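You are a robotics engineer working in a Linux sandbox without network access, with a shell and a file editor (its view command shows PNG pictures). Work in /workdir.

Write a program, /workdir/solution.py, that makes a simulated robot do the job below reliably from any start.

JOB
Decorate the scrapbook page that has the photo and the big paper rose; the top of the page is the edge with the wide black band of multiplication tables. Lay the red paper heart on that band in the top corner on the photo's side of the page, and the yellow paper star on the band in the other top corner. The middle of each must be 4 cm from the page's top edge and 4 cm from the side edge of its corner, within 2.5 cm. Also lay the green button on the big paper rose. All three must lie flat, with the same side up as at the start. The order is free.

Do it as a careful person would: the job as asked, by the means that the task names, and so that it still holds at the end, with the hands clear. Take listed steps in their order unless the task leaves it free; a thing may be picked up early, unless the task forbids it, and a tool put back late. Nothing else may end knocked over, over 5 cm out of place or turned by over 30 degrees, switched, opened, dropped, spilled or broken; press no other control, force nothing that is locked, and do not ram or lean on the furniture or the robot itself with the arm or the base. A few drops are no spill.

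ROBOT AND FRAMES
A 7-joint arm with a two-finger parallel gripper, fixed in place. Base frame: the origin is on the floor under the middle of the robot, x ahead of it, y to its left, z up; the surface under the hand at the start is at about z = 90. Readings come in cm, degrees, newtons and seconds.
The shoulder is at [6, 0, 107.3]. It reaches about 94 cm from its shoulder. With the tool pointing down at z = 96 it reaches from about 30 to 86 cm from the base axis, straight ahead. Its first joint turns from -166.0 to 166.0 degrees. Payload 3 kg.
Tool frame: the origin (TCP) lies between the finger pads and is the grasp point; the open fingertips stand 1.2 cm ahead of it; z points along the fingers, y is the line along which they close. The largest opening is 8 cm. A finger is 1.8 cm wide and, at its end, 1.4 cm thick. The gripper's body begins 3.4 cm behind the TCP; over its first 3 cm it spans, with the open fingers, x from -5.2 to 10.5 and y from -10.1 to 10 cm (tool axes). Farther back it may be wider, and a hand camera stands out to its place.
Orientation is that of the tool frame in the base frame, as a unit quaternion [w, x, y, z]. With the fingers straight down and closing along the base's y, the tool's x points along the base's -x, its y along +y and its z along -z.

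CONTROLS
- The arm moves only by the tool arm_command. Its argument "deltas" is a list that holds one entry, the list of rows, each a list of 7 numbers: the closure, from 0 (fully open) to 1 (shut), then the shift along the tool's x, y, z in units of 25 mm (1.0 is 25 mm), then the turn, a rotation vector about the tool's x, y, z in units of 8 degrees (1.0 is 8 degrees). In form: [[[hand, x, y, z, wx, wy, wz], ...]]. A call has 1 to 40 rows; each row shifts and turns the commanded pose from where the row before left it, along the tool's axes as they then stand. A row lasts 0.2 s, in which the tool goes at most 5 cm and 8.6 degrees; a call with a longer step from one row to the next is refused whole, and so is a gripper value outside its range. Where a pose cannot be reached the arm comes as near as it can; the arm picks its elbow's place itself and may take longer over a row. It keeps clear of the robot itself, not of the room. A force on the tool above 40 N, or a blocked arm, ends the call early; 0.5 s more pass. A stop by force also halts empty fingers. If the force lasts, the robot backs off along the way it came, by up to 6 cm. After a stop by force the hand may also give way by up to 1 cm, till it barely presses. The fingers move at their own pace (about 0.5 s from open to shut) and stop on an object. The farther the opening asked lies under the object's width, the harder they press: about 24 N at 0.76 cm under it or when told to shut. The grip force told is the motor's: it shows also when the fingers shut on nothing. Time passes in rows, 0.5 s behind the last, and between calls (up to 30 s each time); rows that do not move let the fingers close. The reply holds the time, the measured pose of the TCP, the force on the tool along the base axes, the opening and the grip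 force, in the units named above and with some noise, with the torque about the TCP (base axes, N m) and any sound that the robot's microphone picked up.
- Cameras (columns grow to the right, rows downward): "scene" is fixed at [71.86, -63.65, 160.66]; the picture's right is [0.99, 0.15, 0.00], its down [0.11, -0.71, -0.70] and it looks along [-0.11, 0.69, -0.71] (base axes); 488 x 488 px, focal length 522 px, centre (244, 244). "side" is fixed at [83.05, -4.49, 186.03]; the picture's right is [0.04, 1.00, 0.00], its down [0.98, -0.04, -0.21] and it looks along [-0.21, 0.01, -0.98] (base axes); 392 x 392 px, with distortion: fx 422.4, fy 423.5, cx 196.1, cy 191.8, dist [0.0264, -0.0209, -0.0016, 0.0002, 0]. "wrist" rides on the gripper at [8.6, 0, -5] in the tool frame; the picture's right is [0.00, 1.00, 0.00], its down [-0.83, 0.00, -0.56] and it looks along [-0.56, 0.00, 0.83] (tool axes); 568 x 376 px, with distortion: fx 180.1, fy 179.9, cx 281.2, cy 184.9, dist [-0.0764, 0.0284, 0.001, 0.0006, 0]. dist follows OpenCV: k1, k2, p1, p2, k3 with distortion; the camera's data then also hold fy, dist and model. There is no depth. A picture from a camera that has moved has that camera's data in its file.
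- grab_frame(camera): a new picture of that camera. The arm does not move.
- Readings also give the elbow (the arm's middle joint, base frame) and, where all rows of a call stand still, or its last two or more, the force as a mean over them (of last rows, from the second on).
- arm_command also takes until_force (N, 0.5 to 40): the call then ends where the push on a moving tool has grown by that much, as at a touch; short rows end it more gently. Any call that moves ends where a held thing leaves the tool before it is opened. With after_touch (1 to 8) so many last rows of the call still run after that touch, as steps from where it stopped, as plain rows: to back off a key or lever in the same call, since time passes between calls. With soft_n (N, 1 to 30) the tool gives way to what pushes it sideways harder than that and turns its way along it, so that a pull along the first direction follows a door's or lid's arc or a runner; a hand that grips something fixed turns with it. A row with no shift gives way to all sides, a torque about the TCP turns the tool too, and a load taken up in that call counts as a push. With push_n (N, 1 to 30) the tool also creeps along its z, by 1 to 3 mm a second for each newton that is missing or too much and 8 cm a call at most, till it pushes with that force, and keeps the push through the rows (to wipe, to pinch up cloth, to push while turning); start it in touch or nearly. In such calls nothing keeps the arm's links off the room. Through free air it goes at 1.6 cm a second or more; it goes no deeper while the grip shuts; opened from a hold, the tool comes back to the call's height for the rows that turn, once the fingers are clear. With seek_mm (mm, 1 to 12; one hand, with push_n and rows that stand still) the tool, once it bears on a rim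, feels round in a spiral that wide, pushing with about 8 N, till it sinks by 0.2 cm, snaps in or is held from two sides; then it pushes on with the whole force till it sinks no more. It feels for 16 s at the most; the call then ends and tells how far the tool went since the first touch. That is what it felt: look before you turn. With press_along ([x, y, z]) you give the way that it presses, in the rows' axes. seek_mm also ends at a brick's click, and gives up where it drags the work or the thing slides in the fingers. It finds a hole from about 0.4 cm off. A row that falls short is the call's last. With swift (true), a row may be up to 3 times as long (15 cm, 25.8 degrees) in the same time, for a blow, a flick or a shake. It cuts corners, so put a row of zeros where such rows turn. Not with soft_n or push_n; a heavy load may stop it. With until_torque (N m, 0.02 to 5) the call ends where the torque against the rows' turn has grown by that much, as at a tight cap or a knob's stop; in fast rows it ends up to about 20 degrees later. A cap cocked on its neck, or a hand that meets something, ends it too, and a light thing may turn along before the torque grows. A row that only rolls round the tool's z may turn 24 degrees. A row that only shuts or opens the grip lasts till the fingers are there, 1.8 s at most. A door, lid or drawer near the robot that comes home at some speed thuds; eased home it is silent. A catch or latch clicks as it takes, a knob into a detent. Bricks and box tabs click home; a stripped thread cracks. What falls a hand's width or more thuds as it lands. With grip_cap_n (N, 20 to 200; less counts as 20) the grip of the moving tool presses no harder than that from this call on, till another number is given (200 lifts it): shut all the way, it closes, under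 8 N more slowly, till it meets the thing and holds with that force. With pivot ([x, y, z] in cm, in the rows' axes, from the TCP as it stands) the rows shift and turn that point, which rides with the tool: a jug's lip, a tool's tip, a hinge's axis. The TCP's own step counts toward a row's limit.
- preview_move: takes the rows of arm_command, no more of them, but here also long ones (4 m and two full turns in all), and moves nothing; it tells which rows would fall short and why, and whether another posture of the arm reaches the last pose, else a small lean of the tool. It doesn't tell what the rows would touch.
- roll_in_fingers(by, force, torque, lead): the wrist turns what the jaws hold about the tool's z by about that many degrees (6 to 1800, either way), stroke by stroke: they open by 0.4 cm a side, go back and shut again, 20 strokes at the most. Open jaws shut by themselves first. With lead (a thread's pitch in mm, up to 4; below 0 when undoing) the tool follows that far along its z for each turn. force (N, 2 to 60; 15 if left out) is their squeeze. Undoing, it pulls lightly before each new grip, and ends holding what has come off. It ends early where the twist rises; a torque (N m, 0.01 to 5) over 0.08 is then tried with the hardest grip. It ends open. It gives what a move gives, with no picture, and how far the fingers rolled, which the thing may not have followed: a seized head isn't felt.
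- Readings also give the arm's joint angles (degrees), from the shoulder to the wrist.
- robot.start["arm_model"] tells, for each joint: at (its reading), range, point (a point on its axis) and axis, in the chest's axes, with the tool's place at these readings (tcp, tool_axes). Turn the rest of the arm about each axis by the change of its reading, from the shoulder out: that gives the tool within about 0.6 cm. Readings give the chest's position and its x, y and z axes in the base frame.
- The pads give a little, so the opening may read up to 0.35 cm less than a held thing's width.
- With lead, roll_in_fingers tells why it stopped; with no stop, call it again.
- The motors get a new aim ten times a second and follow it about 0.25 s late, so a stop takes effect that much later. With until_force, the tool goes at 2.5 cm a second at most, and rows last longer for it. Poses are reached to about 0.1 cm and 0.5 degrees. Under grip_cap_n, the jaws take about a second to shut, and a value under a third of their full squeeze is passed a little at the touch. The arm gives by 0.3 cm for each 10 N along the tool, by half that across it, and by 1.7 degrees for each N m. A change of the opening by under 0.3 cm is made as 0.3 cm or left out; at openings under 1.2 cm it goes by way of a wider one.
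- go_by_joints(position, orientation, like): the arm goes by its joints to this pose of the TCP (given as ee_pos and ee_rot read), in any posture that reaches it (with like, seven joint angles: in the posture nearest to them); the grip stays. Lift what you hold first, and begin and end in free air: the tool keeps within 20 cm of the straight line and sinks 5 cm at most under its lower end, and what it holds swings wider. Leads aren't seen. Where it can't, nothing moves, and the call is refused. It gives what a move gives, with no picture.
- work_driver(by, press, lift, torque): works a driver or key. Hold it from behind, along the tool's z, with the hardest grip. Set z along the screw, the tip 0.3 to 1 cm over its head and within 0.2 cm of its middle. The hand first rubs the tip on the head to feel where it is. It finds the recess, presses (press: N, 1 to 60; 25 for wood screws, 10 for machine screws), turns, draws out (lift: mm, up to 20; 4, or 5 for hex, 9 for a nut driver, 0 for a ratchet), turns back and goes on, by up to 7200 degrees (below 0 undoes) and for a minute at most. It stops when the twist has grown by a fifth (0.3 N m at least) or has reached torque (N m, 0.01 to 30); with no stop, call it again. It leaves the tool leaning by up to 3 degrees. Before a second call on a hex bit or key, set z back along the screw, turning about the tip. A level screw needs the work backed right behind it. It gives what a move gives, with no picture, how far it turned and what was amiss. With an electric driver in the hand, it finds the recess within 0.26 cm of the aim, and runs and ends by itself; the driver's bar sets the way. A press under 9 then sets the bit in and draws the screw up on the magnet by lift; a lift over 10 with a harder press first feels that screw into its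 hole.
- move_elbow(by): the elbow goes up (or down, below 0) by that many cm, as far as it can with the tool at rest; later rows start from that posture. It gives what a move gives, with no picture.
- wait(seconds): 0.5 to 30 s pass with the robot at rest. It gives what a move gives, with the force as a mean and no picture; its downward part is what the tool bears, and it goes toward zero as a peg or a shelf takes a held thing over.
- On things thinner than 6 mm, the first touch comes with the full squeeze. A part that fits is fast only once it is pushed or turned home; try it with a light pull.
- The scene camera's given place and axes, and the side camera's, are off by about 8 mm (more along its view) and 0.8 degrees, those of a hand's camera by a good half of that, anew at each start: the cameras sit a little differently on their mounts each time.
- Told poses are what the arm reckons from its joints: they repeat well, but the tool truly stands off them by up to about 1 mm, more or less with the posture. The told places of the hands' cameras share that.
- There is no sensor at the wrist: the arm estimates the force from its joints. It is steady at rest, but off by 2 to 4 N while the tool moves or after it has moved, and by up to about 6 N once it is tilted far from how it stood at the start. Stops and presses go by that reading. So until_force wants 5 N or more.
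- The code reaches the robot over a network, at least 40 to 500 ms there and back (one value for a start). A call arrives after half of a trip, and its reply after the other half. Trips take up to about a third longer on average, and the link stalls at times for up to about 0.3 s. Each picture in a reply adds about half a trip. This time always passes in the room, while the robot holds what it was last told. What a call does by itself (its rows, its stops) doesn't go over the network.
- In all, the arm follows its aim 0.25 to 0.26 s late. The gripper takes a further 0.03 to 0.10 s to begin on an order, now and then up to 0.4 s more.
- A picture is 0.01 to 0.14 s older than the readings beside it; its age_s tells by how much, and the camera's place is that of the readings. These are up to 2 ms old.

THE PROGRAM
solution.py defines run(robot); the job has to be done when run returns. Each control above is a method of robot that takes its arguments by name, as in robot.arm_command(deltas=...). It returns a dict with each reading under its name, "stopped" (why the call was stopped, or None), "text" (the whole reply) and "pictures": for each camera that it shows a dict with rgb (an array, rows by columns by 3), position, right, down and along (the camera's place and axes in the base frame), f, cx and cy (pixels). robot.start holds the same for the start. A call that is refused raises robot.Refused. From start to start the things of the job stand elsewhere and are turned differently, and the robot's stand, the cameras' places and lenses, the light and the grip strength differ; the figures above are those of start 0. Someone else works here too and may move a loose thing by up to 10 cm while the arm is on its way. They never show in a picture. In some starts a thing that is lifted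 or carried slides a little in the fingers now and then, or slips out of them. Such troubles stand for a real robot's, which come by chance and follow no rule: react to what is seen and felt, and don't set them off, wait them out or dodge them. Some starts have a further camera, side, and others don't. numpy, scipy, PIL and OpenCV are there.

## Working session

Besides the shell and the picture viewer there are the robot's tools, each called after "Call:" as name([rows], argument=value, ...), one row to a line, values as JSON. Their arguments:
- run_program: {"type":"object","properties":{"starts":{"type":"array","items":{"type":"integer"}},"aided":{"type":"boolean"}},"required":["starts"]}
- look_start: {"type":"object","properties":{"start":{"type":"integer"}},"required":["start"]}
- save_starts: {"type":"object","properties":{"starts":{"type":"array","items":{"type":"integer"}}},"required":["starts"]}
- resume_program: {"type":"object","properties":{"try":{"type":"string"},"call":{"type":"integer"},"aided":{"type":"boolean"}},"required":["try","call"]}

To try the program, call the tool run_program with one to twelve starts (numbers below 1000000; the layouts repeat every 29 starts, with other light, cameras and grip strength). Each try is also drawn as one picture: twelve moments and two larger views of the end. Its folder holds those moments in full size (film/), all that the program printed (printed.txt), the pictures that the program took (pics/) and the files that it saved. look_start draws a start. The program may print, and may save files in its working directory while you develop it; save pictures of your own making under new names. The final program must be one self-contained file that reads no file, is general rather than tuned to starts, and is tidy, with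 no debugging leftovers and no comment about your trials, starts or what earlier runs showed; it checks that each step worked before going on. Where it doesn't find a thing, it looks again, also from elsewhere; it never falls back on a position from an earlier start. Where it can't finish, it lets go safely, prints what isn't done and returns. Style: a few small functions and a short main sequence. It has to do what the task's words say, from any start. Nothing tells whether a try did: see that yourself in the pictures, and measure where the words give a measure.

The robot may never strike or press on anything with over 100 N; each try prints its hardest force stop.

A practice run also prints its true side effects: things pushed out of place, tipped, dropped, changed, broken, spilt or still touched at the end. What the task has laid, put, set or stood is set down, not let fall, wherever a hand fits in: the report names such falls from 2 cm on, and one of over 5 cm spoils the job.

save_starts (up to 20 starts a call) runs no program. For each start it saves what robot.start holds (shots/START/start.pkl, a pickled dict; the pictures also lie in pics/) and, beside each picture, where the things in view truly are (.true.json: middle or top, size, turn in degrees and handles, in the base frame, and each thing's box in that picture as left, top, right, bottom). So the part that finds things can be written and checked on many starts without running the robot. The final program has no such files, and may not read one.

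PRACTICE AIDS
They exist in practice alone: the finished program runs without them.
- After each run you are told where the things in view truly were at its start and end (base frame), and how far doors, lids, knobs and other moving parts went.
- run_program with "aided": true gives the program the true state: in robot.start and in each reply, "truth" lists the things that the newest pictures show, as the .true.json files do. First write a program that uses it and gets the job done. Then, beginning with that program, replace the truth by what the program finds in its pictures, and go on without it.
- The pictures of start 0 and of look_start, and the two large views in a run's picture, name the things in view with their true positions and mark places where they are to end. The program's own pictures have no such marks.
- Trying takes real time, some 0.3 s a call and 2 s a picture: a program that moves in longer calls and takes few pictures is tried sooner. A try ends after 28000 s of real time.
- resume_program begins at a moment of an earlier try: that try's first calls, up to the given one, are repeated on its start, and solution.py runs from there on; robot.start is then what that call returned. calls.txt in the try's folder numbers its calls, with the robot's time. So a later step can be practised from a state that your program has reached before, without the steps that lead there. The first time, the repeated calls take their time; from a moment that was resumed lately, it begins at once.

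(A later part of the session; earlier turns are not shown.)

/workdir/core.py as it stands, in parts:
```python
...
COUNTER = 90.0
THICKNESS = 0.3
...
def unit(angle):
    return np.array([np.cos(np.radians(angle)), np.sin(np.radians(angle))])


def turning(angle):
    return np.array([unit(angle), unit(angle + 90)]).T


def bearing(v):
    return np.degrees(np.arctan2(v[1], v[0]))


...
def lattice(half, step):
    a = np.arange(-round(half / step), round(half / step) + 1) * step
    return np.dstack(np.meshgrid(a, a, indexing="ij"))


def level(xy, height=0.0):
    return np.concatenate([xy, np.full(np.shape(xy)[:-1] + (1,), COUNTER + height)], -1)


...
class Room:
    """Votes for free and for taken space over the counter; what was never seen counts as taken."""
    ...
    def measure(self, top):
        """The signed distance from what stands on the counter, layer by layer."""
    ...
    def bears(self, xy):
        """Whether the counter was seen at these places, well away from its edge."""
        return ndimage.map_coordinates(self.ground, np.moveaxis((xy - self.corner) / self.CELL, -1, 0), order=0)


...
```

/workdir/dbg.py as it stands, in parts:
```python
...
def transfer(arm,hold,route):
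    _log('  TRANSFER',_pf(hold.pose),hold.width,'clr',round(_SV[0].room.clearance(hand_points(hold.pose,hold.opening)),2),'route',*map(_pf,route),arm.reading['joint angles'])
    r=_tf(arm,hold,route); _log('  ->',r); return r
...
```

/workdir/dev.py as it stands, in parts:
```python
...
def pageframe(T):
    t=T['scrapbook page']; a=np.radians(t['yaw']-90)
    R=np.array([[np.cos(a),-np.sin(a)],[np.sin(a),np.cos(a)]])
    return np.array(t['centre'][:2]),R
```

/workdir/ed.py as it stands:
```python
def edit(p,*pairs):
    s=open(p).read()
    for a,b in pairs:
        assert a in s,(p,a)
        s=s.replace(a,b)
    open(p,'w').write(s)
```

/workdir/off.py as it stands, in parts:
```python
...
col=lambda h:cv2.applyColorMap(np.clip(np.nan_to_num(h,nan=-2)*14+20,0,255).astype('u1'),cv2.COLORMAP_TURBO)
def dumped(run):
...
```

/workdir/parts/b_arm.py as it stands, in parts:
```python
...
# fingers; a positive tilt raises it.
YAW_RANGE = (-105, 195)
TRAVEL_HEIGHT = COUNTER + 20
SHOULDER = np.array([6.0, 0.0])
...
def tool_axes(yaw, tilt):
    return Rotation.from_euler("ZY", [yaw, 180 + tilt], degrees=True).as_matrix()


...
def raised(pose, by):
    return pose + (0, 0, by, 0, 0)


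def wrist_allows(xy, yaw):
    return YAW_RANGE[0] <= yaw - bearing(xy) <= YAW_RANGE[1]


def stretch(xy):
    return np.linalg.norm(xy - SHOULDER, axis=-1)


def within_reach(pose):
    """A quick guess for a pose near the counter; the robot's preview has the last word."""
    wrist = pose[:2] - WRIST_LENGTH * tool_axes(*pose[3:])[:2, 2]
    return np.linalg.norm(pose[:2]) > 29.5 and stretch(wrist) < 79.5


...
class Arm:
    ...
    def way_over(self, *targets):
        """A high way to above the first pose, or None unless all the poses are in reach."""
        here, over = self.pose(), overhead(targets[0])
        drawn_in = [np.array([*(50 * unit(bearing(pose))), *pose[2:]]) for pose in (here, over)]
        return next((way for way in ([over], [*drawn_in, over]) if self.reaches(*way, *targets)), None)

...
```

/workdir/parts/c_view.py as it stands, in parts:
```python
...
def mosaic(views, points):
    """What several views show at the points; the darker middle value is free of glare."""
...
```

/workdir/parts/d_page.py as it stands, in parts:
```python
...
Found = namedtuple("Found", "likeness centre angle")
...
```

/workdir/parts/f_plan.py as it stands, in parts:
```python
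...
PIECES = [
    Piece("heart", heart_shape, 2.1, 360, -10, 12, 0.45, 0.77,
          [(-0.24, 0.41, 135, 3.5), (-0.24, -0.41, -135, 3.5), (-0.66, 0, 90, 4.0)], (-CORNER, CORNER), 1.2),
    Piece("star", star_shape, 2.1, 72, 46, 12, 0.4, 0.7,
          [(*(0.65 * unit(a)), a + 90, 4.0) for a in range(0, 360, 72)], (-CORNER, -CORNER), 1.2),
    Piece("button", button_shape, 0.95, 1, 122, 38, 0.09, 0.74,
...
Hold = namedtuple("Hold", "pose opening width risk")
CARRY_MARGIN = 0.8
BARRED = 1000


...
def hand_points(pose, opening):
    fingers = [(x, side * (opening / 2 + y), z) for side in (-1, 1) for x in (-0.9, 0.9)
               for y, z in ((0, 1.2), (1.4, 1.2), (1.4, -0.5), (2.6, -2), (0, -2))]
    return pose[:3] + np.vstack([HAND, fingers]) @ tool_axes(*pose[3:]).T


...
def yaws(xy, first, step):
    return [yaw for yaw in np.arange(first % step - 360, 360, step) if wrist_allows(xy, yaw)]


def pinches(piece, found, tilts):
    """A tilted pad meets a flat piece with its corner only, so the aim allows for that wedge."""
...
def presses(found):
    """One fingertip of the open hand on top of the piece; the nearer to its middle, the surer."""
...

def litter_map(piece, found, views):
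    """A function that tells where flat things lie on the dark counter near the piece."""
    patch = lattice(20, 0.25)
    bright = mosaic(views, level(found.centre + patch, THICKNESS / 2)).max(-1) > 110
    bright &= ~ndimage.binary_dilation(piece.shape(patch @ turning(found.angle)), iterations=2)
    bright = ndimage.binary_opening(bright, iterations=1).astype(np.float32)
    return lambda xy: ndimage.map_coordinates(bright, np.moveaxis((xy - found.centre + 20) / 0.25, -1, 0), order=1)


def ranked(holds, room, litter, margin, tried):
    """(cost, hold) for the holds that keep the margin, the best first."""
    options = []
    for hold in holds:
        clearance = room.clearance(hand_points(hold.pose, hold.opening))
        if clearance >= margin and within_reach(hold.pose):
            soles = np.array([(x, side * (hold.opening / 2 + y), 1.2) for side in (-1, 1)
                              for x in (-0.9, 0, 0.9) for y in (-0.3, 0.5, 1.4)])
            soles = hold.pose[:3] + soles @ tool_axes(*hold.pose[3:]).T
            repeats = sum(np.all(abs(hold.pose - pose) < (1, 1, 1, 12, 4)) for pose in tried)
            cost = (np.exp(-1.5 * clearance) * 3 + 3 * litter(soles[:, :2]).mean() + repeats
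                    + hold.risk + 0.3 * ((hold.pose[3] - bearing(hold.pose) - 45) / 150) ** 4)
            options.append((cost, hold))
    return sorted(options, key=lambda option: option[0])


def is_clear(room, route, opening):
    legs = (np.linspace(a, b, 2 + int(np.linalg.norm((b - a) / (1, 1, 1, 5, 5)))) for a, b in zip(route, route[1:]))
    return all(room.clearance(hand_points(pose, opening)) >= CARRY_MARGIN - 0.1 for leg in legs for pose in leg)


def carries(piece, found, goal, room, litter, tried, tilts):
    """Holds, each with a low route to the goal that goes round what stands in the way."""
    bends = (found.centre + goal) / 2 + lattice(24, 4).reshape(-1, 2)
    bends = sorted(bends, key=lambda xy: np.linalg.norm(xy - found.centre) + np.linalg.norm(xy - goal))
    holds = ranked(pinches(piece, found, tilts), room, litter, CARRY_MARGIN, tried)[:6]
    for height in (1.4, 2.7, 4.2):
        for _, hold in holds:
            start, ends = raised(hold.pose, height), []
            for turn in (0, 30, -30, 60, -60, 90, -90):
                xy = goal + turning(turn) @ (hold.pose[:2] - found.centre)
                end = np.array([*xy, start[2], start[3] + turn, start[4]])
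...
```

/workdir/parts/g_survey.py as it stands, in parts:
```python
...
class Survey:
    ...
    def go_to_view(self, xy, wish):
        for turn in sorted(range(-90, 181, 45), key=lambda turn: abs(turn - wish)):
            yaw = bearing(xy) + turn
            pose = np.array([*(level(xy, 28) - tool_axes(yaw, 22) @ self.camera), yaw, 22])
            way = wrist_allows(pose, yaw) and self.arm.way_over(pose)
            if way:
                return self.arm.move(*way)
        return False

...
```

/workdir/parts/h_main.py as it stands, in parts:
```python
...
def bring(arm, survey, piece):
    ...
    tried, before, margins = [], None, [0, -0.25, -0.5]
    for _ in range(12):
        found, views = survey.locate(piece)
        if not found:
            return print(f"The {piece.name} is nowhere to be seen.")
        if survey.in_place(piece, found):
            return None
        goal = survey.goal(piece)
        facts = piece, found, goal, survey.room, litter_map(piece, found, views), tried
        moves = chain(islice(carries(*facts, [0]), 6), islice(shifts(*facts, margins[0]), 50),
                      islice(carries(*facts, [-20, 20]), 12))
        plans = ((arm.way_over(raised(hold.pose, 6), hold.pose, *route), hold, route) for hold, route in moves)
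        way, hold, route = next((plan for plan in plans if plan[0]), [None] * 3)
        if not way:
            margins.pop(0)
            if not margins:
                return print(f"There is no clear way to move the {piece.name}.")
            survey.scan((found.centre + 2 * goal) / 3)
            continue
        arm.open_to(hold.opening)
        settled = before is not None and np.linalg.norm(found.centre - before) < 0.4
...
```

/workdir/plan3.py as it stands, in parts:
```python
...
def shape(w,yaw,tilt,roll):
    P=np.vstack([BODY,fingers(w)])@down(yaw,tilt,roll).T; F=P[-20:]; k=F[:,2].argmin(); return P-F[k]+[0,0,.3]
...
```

View /workdir/m.png

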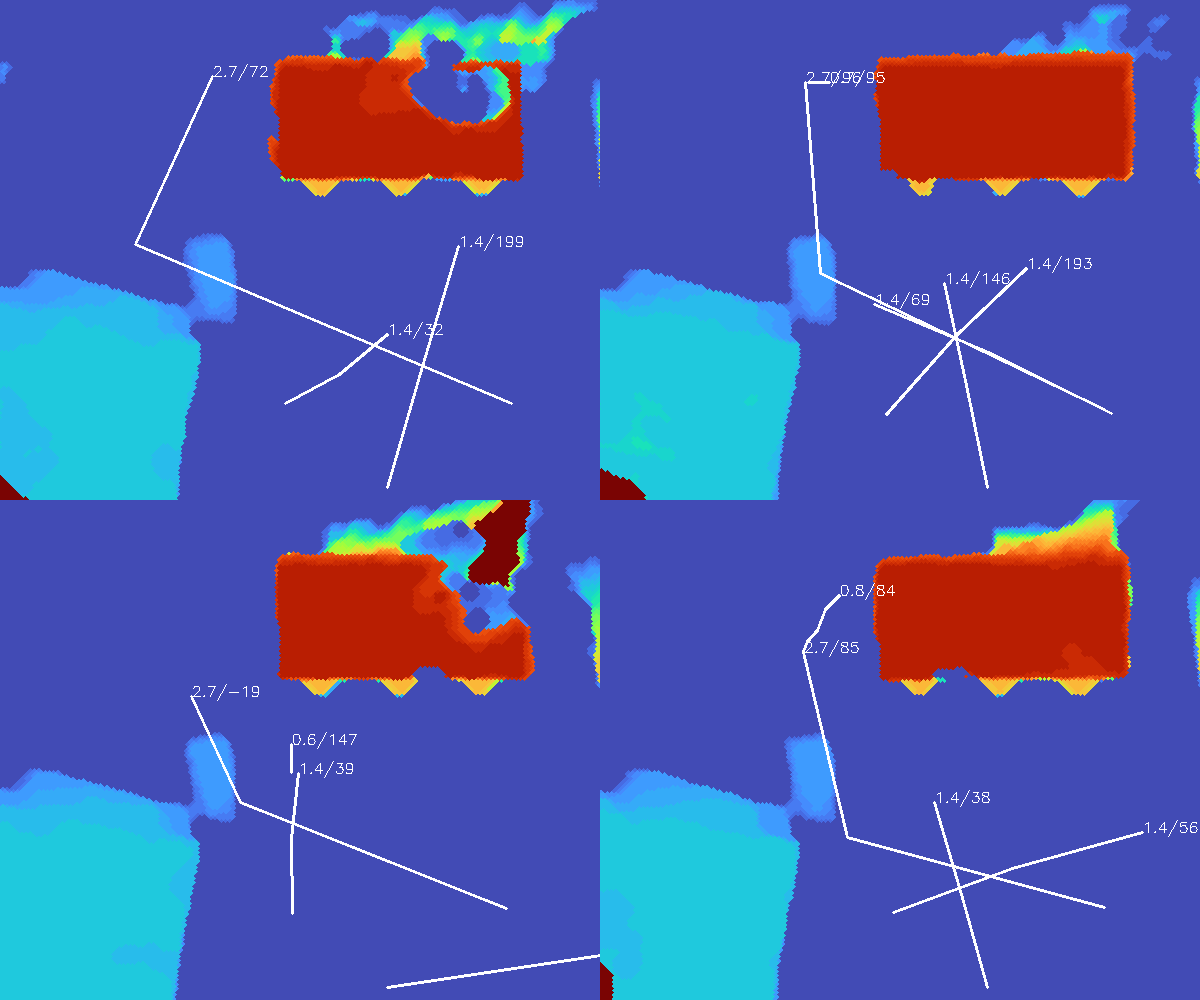

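```bash
cd /workdir && python - <<'E'
from ed import edit
p='parts/f_plan.py'; s=open(p).read()
i=s.index('def litter_map(')
s=s[:i]+'''def litter_map(piece, found, views):
    """A function that tells where other flat things lie on the dark counter."""
    patch = lattice(45, 0.25)
    bright = mosaic(views, level(found.centre + patch, THICKNESS / 2)).max(-1) > 105
    bright &= ~ndimage.binary_dilation(piece.shape(patch @ turning(found.angle)), iterations=2)
    bright = ndimage.binary_opening(bright, iterations=1).astype(np.float32)
    return lambda xy: ndimage.map_coordinates(bright, np.moveaxis((xy - found.centre + 45) / 0.25, -1, 0), order=1)


def cheapest_way(links, toll, start, end_cost):
    """The cost and the nodes of the best way through a net whose nodes take a toll for each cm."""
    costs, before = dijkstra(links.multiply(toll).tocsr(), indices=start, return_predecessors=True)
    nodes = [np.argmin(costs + end_cost)]
    while before[nodes[0]] >= 0:
        nodes.insert(0, before[nodes[0]])
    return np.min(costs + end_cost), nodes


def net(nodes, reach):
    tree = KDTree(nodes)
    return tree.sparse_distance_matrix(tree, reach, output_type="coo_matrix")


class Planner:
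    """Finds moves for a piece: each is a hold and the route that the hand follows from there."""
    BARRED = 10000

    def __init__(self, piece, found, goal, room, litter, tried):
        self.piece, self.found, self.goal = piece, found, goal
        self.room, self.litter, self.tried = room, litter, tried
        self.footprint = lattice(0.8 * piece.radius, 0.4 * piece.radius).reshape(-1, 2)

    def moves(self, margin):
        """An upright carry to the goal if there is one, else a shift into the open, else a tilted carry."""
        return chain(self.carries([0]), islice(self.shifts(margin), 50), self.carries([-20, 20]))

    def ranked(self, holds, margin):
        """(cost, hold) for the holds that keep the margin, the best first."""
        options = []
        for hold in holds:
            clearance = self.room.clearance(hand_points(hold.pose, hold.opening))
            if clearance >= margin and within_reach(hold.pose):
                soles = np.array([(x, side * (hold.opening / 2 + y), 1.2) for side in (-1, 1)
                                  for x in (-0.9, 0, 0.9) for y in (-0.3, 0.5, 1.4)])
                soles = hold.pose[:3] + soles @ tool_axes(*hold.pose[3:]).T
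                repeats = sum(np.all(abs(hold.pose - pose) < (1, 1, 1, 12, 4)) for pose in self.tried)
                options.append((3 * np.exp(-1.5 * clearance) + 3 * self.litter(soles[:, :2]).mean() + repeats
                                + hold.risk + 0.3 * wrist_turn(hold.pose, hold.pose[3]) ** 4, hold))
        return sorted(options, key=lambda option: option[0])

    def clearances(self, pose, opening, steps, load=()):
        """The clearance of the hand, and of the points of its load, when shifted by each of the steps."""
        points = np.vstack([hand_points(pose, opening), *(pose[:3] + point for point in load)])
        return self.room.clearance(points + level(steps, -COUNTER)[:, None])

    def carries(self, tilts):
        for _, hold in self.ranked(pinches(self.piece, self.found, tilts), CARRY_MARGIN)[:5]:
            route = self.route_to_goal(hold)
            if route:
                yield hold, route

    def route_to_goal(self, hold):
        """A low route that stays over bare, level ground where it can, as a piece may slip on the way."""
        way, steps = self.goal - self.found.centre, lattice(70, 1).reshape(-1, 2)
        steps = steps[np.hypot(*steps.T) + np.hypot(*(steps - way).T) < np.hypot(*way) + 20]
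        turns = range(-180, 181, 15)
        nodes = np.array([(*step, 0, turn, 0) for turn in turns for step in steps])
        load = [(*(self.piece.radius * unit(a)), -1.2) for a in range(0, 360, 30)]
        low, high = (np.concatenate([self.clearances(hold.pose + (0, 0, lift, turn, 0), hold.opening, steps, load)
                                     for turn in turns]) for lift in (LOW_LIFT, HIGH_LIFT))
        poses = hold.pose + nodes
        under = self.found.centre + nodes[:, None, :2] + self.footprint
        toll = (1 + 3 * self.litter(under).mean(1) + 12 * (1 - self.room.bears(under).mean(1))
                + 6 * np.exp(-1.5 * high) + (low < CARRY_MARGIN))
        toll[(high < CARRY_MARGIN - 0.3) | (abs(wrist_turn(poses.T, poses[:, 3])) > 1)] = self.BARRED
        arrived = [np.hypot(*(node[:2] - way)) < 0.75 and within_reach(pose) for node, pose in zip(nodes, poses)]
        cost, path = cheapest_way(net(nodes / (1, 1, 1, 7.5, 1), 2.3), toll, abs(nodes).sum(1).argmin(),
                                  np.where(arrived & (low > 1.5), 0, np.inf))
        if cost >= self.BARRED:
            return None
        route = poses[path + path[-1:]]
        route[-1, :2] = self.goal + turning(nodes[path[-1], 3]) @ (hold.pose[:2] - self.found.centre)
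        route[:, 2] += np.where(ndimage.minimum_filter1d(low[path + path[-1:]], 3) < CARRY_MARGIN, HIGH_LIFT, LOW_LIFT)
        return list(route)

    def distance_to_open_ground(self, steps, cover):
        """How far each step leaves the piece from a bare place where an upright grasp has room and reach."""
        spots, upright = self.found.centre + steps, list(pinches(self.piece, self.found, [0]))
        space = np.sort([self.clearances(hold.pose, hold.opening, steps)
                         for hold in upright[::1 + len(upright) // 12]], 0)[-2]
        good = (space > 1.5) & (cover < 0.05) & self.room.bears(spots) & (stretch(spots) < 77)
        return KDTree(spots[good]).query(spots)[0]

    def shifts(self, margin):
        """Short moves towards open ground: the button is slid under a fingertip, paper is held with a tilt."""
        steps = lattice(14, 0.5).reshape(-1, 2)
        spots, start, links = self.found.centre + steps, len(steps) // 2, net(steps, 1.2)
        cover = self.litter(spots[:, None] + self.footprint).mean(1)
        left = self.distance_to_open_ground(steps, cover)
        end_cost = np.where(left < left[start] - 0.4, left + (left > 0) + 0.04 * np.hypot(*(spots - self.goal).T), np.inf)
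        slid = self.piece.shape is button_shape
        tilts = -30, -25, -20, -10, 0, 10, 20, 25, 30, 35
        options = self.ranked(presses(self.found) if slid else pinches(self.piece, self.found, tilts), margin)
        for first in range(0, min(len(options), 120), 40):
            plans = []
            for cost, hold in options[first:first + 40]:
                pose = raised(hold.pose, 0 if slid else 0.5)
                clearance = self.clearances(pose, hold.opening, steps)
                toll = 0.08 + 0.5 * np.exp(-2 * clearance) + 0.7 * cover
                toll[(clearance < margin) | ~self.room.bears(spots)] = self.BARRED
                way_cost, path = cheapest_way(links, toll, start, end_cost)
                if way_cost < self.BARRED / 2:
                    plans.append((cost + way_cost, hold, [pose + (*step, 0, 0, 0) for step in steps[path]]))
            yield from (plan[1:] for plan in sorted(plans, key=lambda plan: plan[0]))

'''
s=s.replace("CARRY_MARGIN = 0.8\nBARRED = 1000\n","CARRY_MARGIN, LOW_LIFT, HIGH_LIFT = 0.8, 1.4, 2.8\n")
s=s.replace("if wrist_allows(xy, yaw)]","if abs(wrist_turn(xy, yaw)) <= 1]")
open(p,'w').write(s)
edit('parts/b_arm.py',('''def wrist_allows(xy, yaw):
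    return YAW_RANGE[0] <= yaw - bearing(xy) <= YAW_RANGE[1]''','''def wrist_turn(xy, yaw):
    """How far the last joint is from the middle of its range: -1 and 1 are the usable ends."""
    return (yaw - bearing(xy) - 45) / 150'''),("YAW_RANGE = (-105, 195)\n",""))
edit('parts/g_survey.py',("way = wrist_allows(pose, yaw) and","way = abs(wrist_turn(pose, yaw)) <= 1 and"))
edit('parts/h_main.py',('''        facts = piece, found, goal, survey.room, litter_map(piece, found, views), tried
        moves = chain(islice(carries(*facts, [0]), 6), islice(shifts(*facts, margins[0]), 50),
                      islice(carries(*facts, [-20, 20]), 12))
        plans = ((arm.way_over(raised(hold.pose, 6), hold.pose, *route), hold, route) for hold, route in moves)
''','''        planner = Planner(piece, found, goal, survey.room, litter_map(piece, found, views), tried)
        plans = ((arm.way_over(raised(hold.pose, 6), hold.pose, *route[::3], route[-1]), hold, route)
                 for hold, route in planner.moves(margins[0]))
'''))
edit('dbg.py',("'route',*map(_pf,route),","'route',len(route),*map(_pf,route[::max(len(route)//3,1)]+route[-1:]),"))
E
sh mk.sh; tail -c 200 parts/f_plan.py | cat -A | tail -3
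cat > t22.py <<'E'
from off import *
np.set_printoptions(precision=1,suppress=True,linewidth=220)
ims=[]
for run,s,xy,ang in (('016_start7',7,(-43.8,-18.9),-17),('015_start9',9,(-43.8,-18.8),141),('016_start17',17,(-32.2,-20.5),71),('015_start6',6,(-37,-19.5),130)):
    S,(corner,top),page=dumped(run); c,R=pageframe(load(s)[1])
    room=Room.__new__(Room); room.corner=corner; room.measure(top)
    room.ground=ndimage.minimum_filter(ndimage.uniform_filter(np.float32(top<3),11)>.5,5)
    g=np.dstack(np.meshgrid(np.arange(-52,-2,.1),np.arange(-40,20,.1),indexing='ij'))
    im=col(ndimage.map_coordinates(top.astype(float),np.moveaxis((c+g@R.T-corner)/.3,-1,0),order=0)*.45)
    f=Found(1,c+R@xy,ang); t=time.time()
    pl=Planner(PIECES[0],f,c+R@PIECES[0].goal,room,litter_map(PIECES[0],f,S[-1][1]),[])
    hold,route=next(pl.moves(0)); 
    pf=lambda p:np.r_[(p[:2]-c)@R,p[2]-91.2,p[3]-bearing(R[:,0]),p[4]]
    pts=np.array([pf(p) for p in route]); print(s,round(time.time()-t,1),len(route),'minclr',min(room.clearance(hand_points(p,hold.opening)) for a,b in zip(route,route[1:]) for p in np.linspace(a,b,6)),pts[::3,2:4].tolist().__repr__()[:0],pts[::3,3].round(),pts[::3,2])
    px=lambda q:np.int32(np.stack([(q[...,1]+40)*10,(q[...,0]+52)*10],-1))
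    for p in route[::4]:
        H=hand_points(p,hold.opening); H=H[H[:,2]<100.4]
        for q in px((H[:,:2]-c)@R): cv2.circle(im,tuple(map(int,q)),1,(0,0,0),-1)
    cv2.polylines(im,[px(pts)],False,(255,255,255),2); ims.append(im)
cv2.imwrite('m.png',np.vstack([np.hstack(ims[:2]),np.hstack(ims[2:])]))
E
python t22.py
```

```text
830 core.py
                    plans.append((cost + way_cost, hold, [pose + (*step, 0, 0, 0) for step in steps[path]]))$
            yield from (plan[1:] for plan in sorted(plans, key=lambda plan: plan[0]))$
$
7 2.9 5 minclr 2.2386556  [73. 73.] [0.7 0.7]
9 5.5 37 minclr 0.71004957  [ 51.  66.  81. 111. 126. 126. 126. 126. 126. 126. 126. 126. 126.] [1.4 1.4 1.4 1.4 1.4 1.4 1.4 1.4 1.4 1.4 1.4 1.4 1.4]
17 4.5 30 minclr 0.55276984  [-19. -19.  -4.  11.  26.  26.  26.  26.  26.  26.] [1.4 2.8 2.8 2.8 1.4 1.4 1.4 1.4 1.4 1.4]
6 5.0 29 minclr 0.5963811  [ 85. 100. 100. 100. 115. 115. 115. 115. 115. 115.] [1.4 2.8 2.8 2.8 1.4 1.4 1.4 1.4 1.4 1.4]
```

View /workdir/m.png

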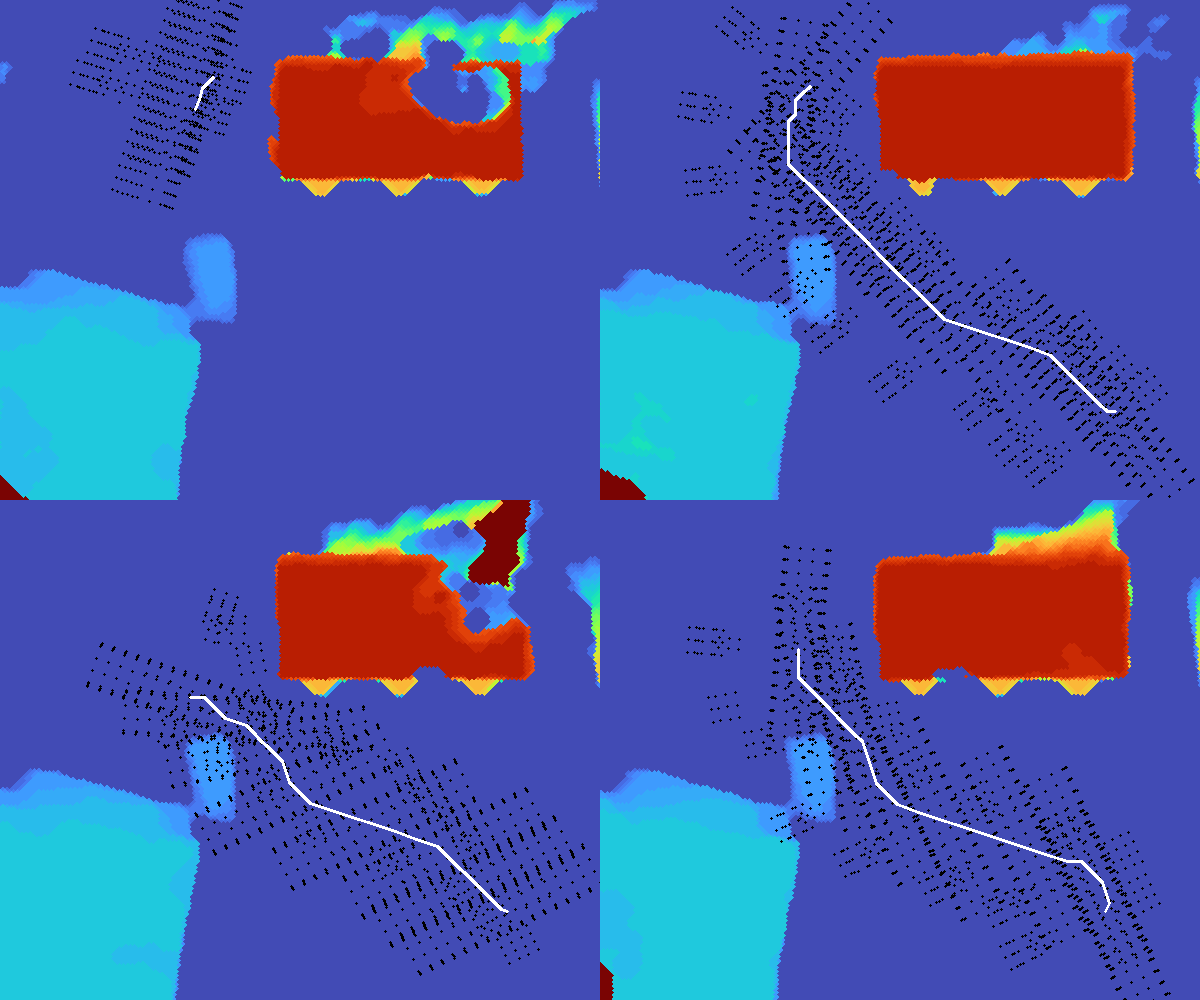

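```bash
cd /workdir && sh mk.sh && wc -l core.py solution.py && cat parts/a_head.py parts/b_arm.py parts/c_view.py parts/d_page.py
```

```text
830 core.py
  830 core.py
  890 solution.py
 1720 total
"""Lay the paper heart, the paper star and the button on the scrapbook page.

The hand camera maps the counter by stereo and finds the page and the pieces. A piece that
lies too near other things for an upright grasp is first drawn out into the open.
Lengths are in cm, angles in degrees.
"""
from collections import namedtuple
from itertools import chain, islice, product

import cv2
import numpy as np
from scipy import ndimage
from scipy.optimize import least_squares, minimize
from scipy.sparse.csgraph import dijkstra
from scipy.spatial import KDTree
from scipy.spatial.transform import Rotation

COUNTER = 90.0
THICKNESS = 0.3
ROSE_HEIGHT = 0.6
PAGE_HALF = 15.15


def unit(angle):
    return np.array([np.cos(np.radians(angle)), np.sin(np.radians(angle))])


def turning(angle):
    return np.array([unit(angle), unit(angle + 90)]).T


def bearing(v):
    return np.degrees(np.arctan2(v[1], v[0]))


def wrapped(angle, period=360):
    return (angle + period / 2) % period - period / 2


def lattice(half, step):
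    a = np.arange(-round(half / step), round(half / step) + 1) * step
    return np.dstack(np.meshgrid(a, a, indexing="ij"))


def level(xy, height=0.0):
    return np.concatenate([xy, np.full(np.shape(xy)[:-1] + (1,), COUNTER + height)], -1)


# ---------------------------------------------------------------- the arm

# A pose is (x, y, z, yaw, tilt). At yaw 0 the hand camera is on the robot's side of the
# fingers; a positive tilt raises it.
TRAVEL_HEIGHT = COUNTER + 20
SHOULDER = np.array([6.0, 0.0])
WRIST_LENGTH = 21


def tool_axes(yaw, tilt):
    return Rotation.from_euler("ZY", [yaw, 180 + tilt], degrees=True).as_matrix()


def measured_pose(reading):
    return np.array(reading["ee_pos"], float), Rotation.from_quat(np.roll(reading["ee_rot"], -1)).as_matrix()


def raised(pose, by):
    return pose + (0, 0, by, 0, 0)


def wrist_turn(xy, yaw):
    """How far the last joint is from the middle of its range: -1 and 1 are the usable ends."""
    return (yaw - bearing(xy) - 45) / 150


def stretch(xy):
    return np.linalg.norm(xy - SHOULDER, axis=-1)


def within_reach(pose):
    """A quick guess for a pose near the counter; the robot's preview has the last word."""
    wrist = pose[:2] - WRIST_LENGTH * tool_axes(*pose[3:])[:2, 2]
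    return np.linalg.norm(pose[:2]) > 29.5 and stretch(wrist) < 79.5


def overhead(pose):
    """The pose at travel height above this one, drawn in if the arm is too short up there."""
    if pose[2] >= TRAVEL_HEIGHT:
        return pose
    xy = SHOULDER + (pose[:2] - SHOULDER) * min(75 / stretch(pose[:2]), 1)
    return np.array([*xy, TRAVEL_HEIGHT, *pose[3:]])


class Arm:
    def __init__(self, robot):
        self.robot, self.reading, self.closure = robot, robot.start, 0.0

    def pose(self):
        place, axes = measured_pose(self.reading)
        roughly = bearing(place) - self.reading["joint angles"][6]
        yaw = roughly + wrapped(bearing(axes[:, 1]) - 90 - roughly)
        return np.array([*place, yaw, np.degrees(np.arcsin(axes[2, 0]))])

    def rows(self, targets, step, turn):
        (place, axes), last, rows = measured_pose(self.reading), self.pose(), []
        for target in targets:
            span = target - last
            count = 1 + int(max(np.linalg.norm(span[:3]) / step, np.linalg.norm(span[3:]) / turn))
            for pose in np.linspace(last, target, count + 1)[1:]:
                turned = tool_axes(*pose[3:])
                rotation = Rotation.from_matrix(axes.T @ turned).as_rotvec(degrees=True)
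                parts = 1 + int(np.linalg.norm(rotation) / (turn + 1))
                rows += [[self.closure, *(axes.T @ (pose[:3] - place) / 2.5 / parts), *(rotation / 8 / parts)]] * parts
                place, axes = pose[:3], turned
            last = target
        return np.array(rows).tolist()

    def reaches(self, *targets):
        try:
            return "every row is in reach" in self.robot.preview_move(deltas=[self.rows(targets, 15, 40)])["text"]
        except self.robot.Refused:
            return False

    def way_over(self, *targets):
        """A high way to above the first pose, or None unless all the poses are in reach."""
        here, over = self.pose(), overhead(targets[0])
        drawn_in = [np.array([*(50 * unit(bearing(pose))), *pose[2:]]) for pose in (here, over)]
        return next((way for way in ([over], [*drawn_in, over]) if self.reaches(*way, *targets)), None)

    def rise(self):
        pose = self.pose()
        if pose[2] < TRAVEL_HEIGHT:
            self.move(raised(pose, min(TRAVEL_HEIGHT - pose[2], 6)), overhead(pose), step=2)

    def touch_down(self, pose):
        """Feel for the surface at the pose; False if the hand meets something at another height."""
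        if self.move(raised(pose, 1), step=1, until_force=7):
            self.move(raised(pose, -0.7), step=0.15, until_force=6)
        return -0.6 < self.pose()[2] - pose[2] < 0.8

    def move(self, *targets, step=3.5, **options):
        """Go through the poses in straight lines; False if the arm was stopped or fell short."""
        rows = self.rows(targets, step, 7)
        for first in range(0, len(rows), 40):
            self.reading = self.robot.arm_command(deltas=[rows[first:first + 40]], **options)
            if self.reading["stopped"]:
                return False
        return np.all(abs(self.pose() - targets[-1]) < (1, 1, 1, 3, 3))

    def open_to(self, width):
        self.closure = float(np.clip(1 - width / 8, 0, 1))
        self.reading = self.robot.arm_command(deltas=[[[self.closure] + [0] * 6] * 2], grip_cap_n=20)

    def holds(self, width):
        return self.reading["gripper_force"] > 5 and abs(self.reading["gripper_width"] - width) < 0.8

    def look(self, camera="wrist"):
        picture = self.robot.grab_frame(camera=camera)["pictures"][camera]
        return View(picture, self.reading if camera == "wrist" else None)


# ---------------------------------------------------------------- pictures

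class View:
    """A picture with its camera; for the hand camera, the hand itself is masked out."""

    def __init__(self, picture, reading=None):
        self.rgb = np.ascontiguousarray(picture["rgb"])
        self.told = (np.array(picture["position"], float),
                     np.array([picture["right"], picture["down"], picture["along"]], float).T)
        self.lens = picture["f"], picture.get("fy", picture["f"]), picture["cx"] - 0.5, picture["cy"] - 0.5
        self.dist = [float(k) for k in picture.get("dist", [0] * 5)]
        self.mount(np.zeros(6))
        self.clear = np.ones(self.rgb.shape[:2], np.uint8)
        if reading:
            self.mask_hand(reading)

    def mask_hand(self, reading):
        place, axes = measured_pose(reading)
        self.clear[int(0.8 * len(self.clear)):] = 0
        outline = [(-0.7, 2.0), (2.2, 2.0), (3.5, -2.0), (3.5, -3.4), (-0.7, -3.4)]
        for side in (-1, 1):
            finger = np.array([(x, side * (reading["gripper_width"] / 2 + y), z)
                               for x in (-1.7, 1.7) for y, z in outline])
            pixels = np.stack(self.project(place + finger @ axes.T), -1).astype(np.int32)
            cv2.fillConvexPoly(self.clear, cv2.convexHull(pixels), 0)

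    def mount(self, error):
        """Correct the told pose by a shift and a turn in the camera's own axes."""
        place, axes = self.told
        self.place = place + axes @ error[:3]
        self.axes = axes @ Rotation.from_rotvec(error[3:]).as_matrix()

    def balance(self, paper):
        """Take out the colour cast, given how white paper looks to this camera."""
        self.rgb = np.clip(self.rgb * (210 / paper), 0, 255).astype(np.uint8)
        return self

    def project(self, points):
        q = ((points - self.place) @ self.axes).astype(np.float32)
        depth = np.maximum(q[..., 2], 0.01)
        x, y = np.clip(q[..., 0] / depth, -3, 3), np.clip(q[..., 1] / depth, -3, 3)
        r = x * x + y * y
        k1, k2, p1, p2, k3 = self.dist
        fx, fy, cx, cy = map(float, self.lens)
        gain = 1 + r * (k1 + r * (k2 + r * k3))
        return (fx * (x * gain + 2 * p1 * x * y + p2 * (r + 2 * x * x)) + cx,
                fy * (y * gain + p1 * (r + 2 * y * y) + 2 * p2 * x * y) + cy)

    def sample(self, points):
        """The colours at a grid of points, and which of the points the picture shows."""
        u, v = self.project(points)
        return cv2.remap(self.rgb, u, v, cv2.INTER_LINEAR), cv2.remap(self.clear, u, v, cv2.INTER_NEAREST) > 0

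    def on_counter(self, rays):
        rays = rays @ self.axes.T
        return self.place[:2] + rays[:, :2] * (COUNTER - self.place[2]) / rays[:, 2:]


def mosaic(views, points):
    """What several views show at the points; the darker middle value is free of glare."""
    colours, shown = map(np.array, zip(*(view.sample(points) for view in views)))
    colours[~shown] = 255
    count = shown.sum(0)
    rank = np.maximum(count - 1, 0)[None, ..., None] // 3
    return np.take_along_axis(np.sort(colours, 0), rank, 0)[0] * (count > 0)[..., None]


def calibrate(views, centre):
    """The hand camera's mounting error that makes the views agree about the counter."""
    points, sift = level(centre + lattice(30, 0.15)), cv2.SIFT_create(1500, contrastThreshold=0.02)
    features, pairs = [], []
    for view in views:
        image, shown = view.sample(points)
        grey = (255 * np.sqrt(cv2.cvtColor(image, cv2.COLOR_RGB2GRAY) / 255)).astype(np.uint8)
        keys, looks = sift.detectAndCompute(grey, ndimage.binary_erosion(shown, iterations=6).astype(np.uint8))
        if len(keys) < 2:
            continue
        places = points[0, 0] + 0.15 * np.array([(key.pt[1], key.pt[0], 0) for key in keys])
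        rays = (places - view.place) @ view.axes
        for other, other_places, other_rays, other_looks in features:
            matches = cv2.BFMatcher().knnMatch(looks, other_looks, k=2)
            i, j = np.array([(a.queryIdx, a.trainIdx) for a, b in matches
                             if a.distance < 0.75 * b.distance], int).reshape(-1, 2).T
            near = np.linalg.norm(places[i] - other_places[j], axis=1) < 5
            pairs.append((view, rays[i[near]], other, other_rays[j[near]]))
        features.append((view, places, rays, looks))

    def disagreement(error):
        for view in views:
            view.mount(error)
        gaps = [(a.on_counter(p) - b.on_counter(q)).ravel() for a, p, b, q in pairs]
        return np.concatenate(gaps + [0.1 * error[:3], 5 * error[3:]])

    error = np.zeros(6)
    for scale in (0.5, 0.08):
        error = least_squares(disagreement, error, loss="cauchy", f_scale=scale, x_scale=[1] * 3 + [0.02] * 3).x
    return error


# ---------------------------------------------------------------- finding the page and the pieces

Found = namedtuple("Found", "likeness centre angle")
Page = namedtuple("Page", "likeness centre axes")


def likeness(image, pattern):
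    """Concordance of the pattern with each window of the image: 1 where the two are the same."""
    ones = np.ones(pattern.shape[:2], np.float32)
    spread = ones.size * pattern.var((0, 1)).sum()
    for layer in np.moveaxis(np.atleast_3d(image), 2, 0).copy():
        total, squares = (cv2.matchTemplate(part, ones, cv2.TM_CCORR) for part in (layer, layer * layer))
        spread = spread + squares - total * total / ones.size
    return 2 * cv2.matchTemplate(image, pattern, cv2.TM_CCOEFF) / spread


def match(picture, pattern, half, angles, around, reach):
    """Where and how turned pattern(xy) fits picture(xy) best: a coarse search, then a fine fit."""
    cell = half / 16
    places, patch = around + lattice(reach + half, cell), lattice(half, cell)
    image, guesses = picture(places), []
    for angle in angles:
        scores = likeness(image, pattern(patch @ turning(angle)))
        i, j = np.unravel_index(scores.argmax(), scores.shape)
        guesses.append((scores[i, j], angle, *(places[i, j] - patch[0, 0])))
    _, angle, *centre = max(guesses)
    fine = cell / 4
    image, patch = picture(centre + lattice(100 * fine, fine)), lattice(half, fine)
    soft = cv2.GaussianBlur(pattern(patch), (0, 0), 1.5)

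    def mismatch(x):
        cells = (100 + (x[:2] + patch @ turning(x[2]).T) / fine).astype(np.float32)
        return -likeness(cv2.remap(image, cells[..., 1], cells[..., 0], cv2.INTER_LINEAR), soft).item()

    simplex = (0, 0, angle) + np.vstack([np.zeros(3), np.diag([cell, cell, 4])])
    fit = minimize(mismatch, simplex[0], method="Nelder-Mead", options={"initial_simplex": simplex, "xatol": 0.03})
    return Found(-fit.fun, centre + fit.x[:2], fit.x[2])


def page_pattern(xy):
    """Lightness and redness of the page's fields; x runs from top to bottom, y to the photo's side."""
    x, y = xy[..., 0], xy[..., 1]
    sheet = abs(y) < PAGE_HALF
    pattern = np.zeros(xy.shape, np.float32) + np.float32((0.1, 0))
    pattern[sheet & (abs(x) < PAGE_HALF)] = 0.2, 0
    pattern[sheet & (x > -7.8) & (x < 12.8)] = 0.8, 0.15
    pattern[sheet & (x > -7.8) & (x < -3.2)] = 0.55, 0.5
    pattern[(x > -2.8) & (x < 12) & (y > -0.8) & (y < 9.3)] = 0.3, 0.1
    pattern[np.hypot(x + 5.1, y) < 3.9] = 0.3, 1.0
    return pattern


def find_page(views, around, reach):
    def picture(xy):
        image = mosaic(views, level(xy)).astype(np.float32) / 255
        return np.dstack([image[..., 1], 2 * (image[..., 0] - image[..., 1])])

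    pages = []
    for side in (1, -1):
        found = match(picture, lambda xy: page_pattern(xy * (1, side)), 18, range(0, 360, 6), around, reach)
        pages.append(Page(found.likeness, found.centre, turning(found.angle) * (1, side)))
    return max(pages, key=lambda page: page.likeness)


def paper_colour(views, page):
    colours = mosaic(views, level(page.centre + lattice(PAGE_HALF, 0.3) @ page.axes.T)).reshape(-1, 3)
    light = colours[np.argsort(colours[:, 1])][int(0.75 * len(colours)):int(0.92 * len(colours))]
    return np.maximum(light.mean(0), 60)


def heart_shape(xy):
    """A square on its corner with two half discs; the tip points along x."""
    x, y = xy[..., 0], abs(xy[..., 1])
    return (abs(x - 0.17) + y < 1.655) | (np.hypot(x + 0.66, y - 0.83) < 1.17)


def star_shape(xy):
    """Five points, one of them along x."""
    off = np.radians(abs(wrapped(np.degrees(np.arctan2(xy[..., 1], xy[..., 0])), 72)))
    return np.linalg.norm(xy, axis=-1) * (np.cos(off) + 1.7 * np.sin(off)) < 2.1


def button_shape(xy):
    return np.linalg.norm(xy, axis=-1) < 0.95


def find_piece(piece, views, around, reach, on_rose=False):
    """On the rose a piece lies higher, and the red around it bleeds into its rim."""
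    height, shrink = THICKNESS + on_rose * ROSE_HEIGHT, 1 - on_rose * 0.15 / piece.radius

    def edges(image, xy):
        cell = np.linalg.norm(xy[1, 0] - xy[0, 0])
        return cv2.GaussianBlur(image, (0, 0), 0.15 / cell) - cv2.GaussianBlur(image, (0, 0), 0.5 / cell)

    def picture(xy):
        colours = mosaic(views, level(xy, height)).astype(np.float32) / 255
        hue, saturation, value = np.moveaxis(cv2.cvtColor(colours, cv2.COLOR_RGB2HSV), 2, 0)
        off = abs(wrapped(hue - piece.hue)) / piece.hue_range
        return edges(np.clip(3 - 2 * off, 0, 1) * np.clip(1.6 * saturation * value / piece.chroma - 0.4, 0, 1), xy)

    return match(picture, lambda xy: edges(np.float32(piece.shape(xy / shrink)), xy), piece.radius + 0.7,
                 range(0, piece.period, 9), around, reach)


def find_near(piece, views, around, reach):
    """The better match of the piece lying on the counter or page, or on the rose."""
    return max((find_piece(piece, views, around, reach, on_rose) for on_rose in (False, True)),
               key=lambda found: found.likeness)
```

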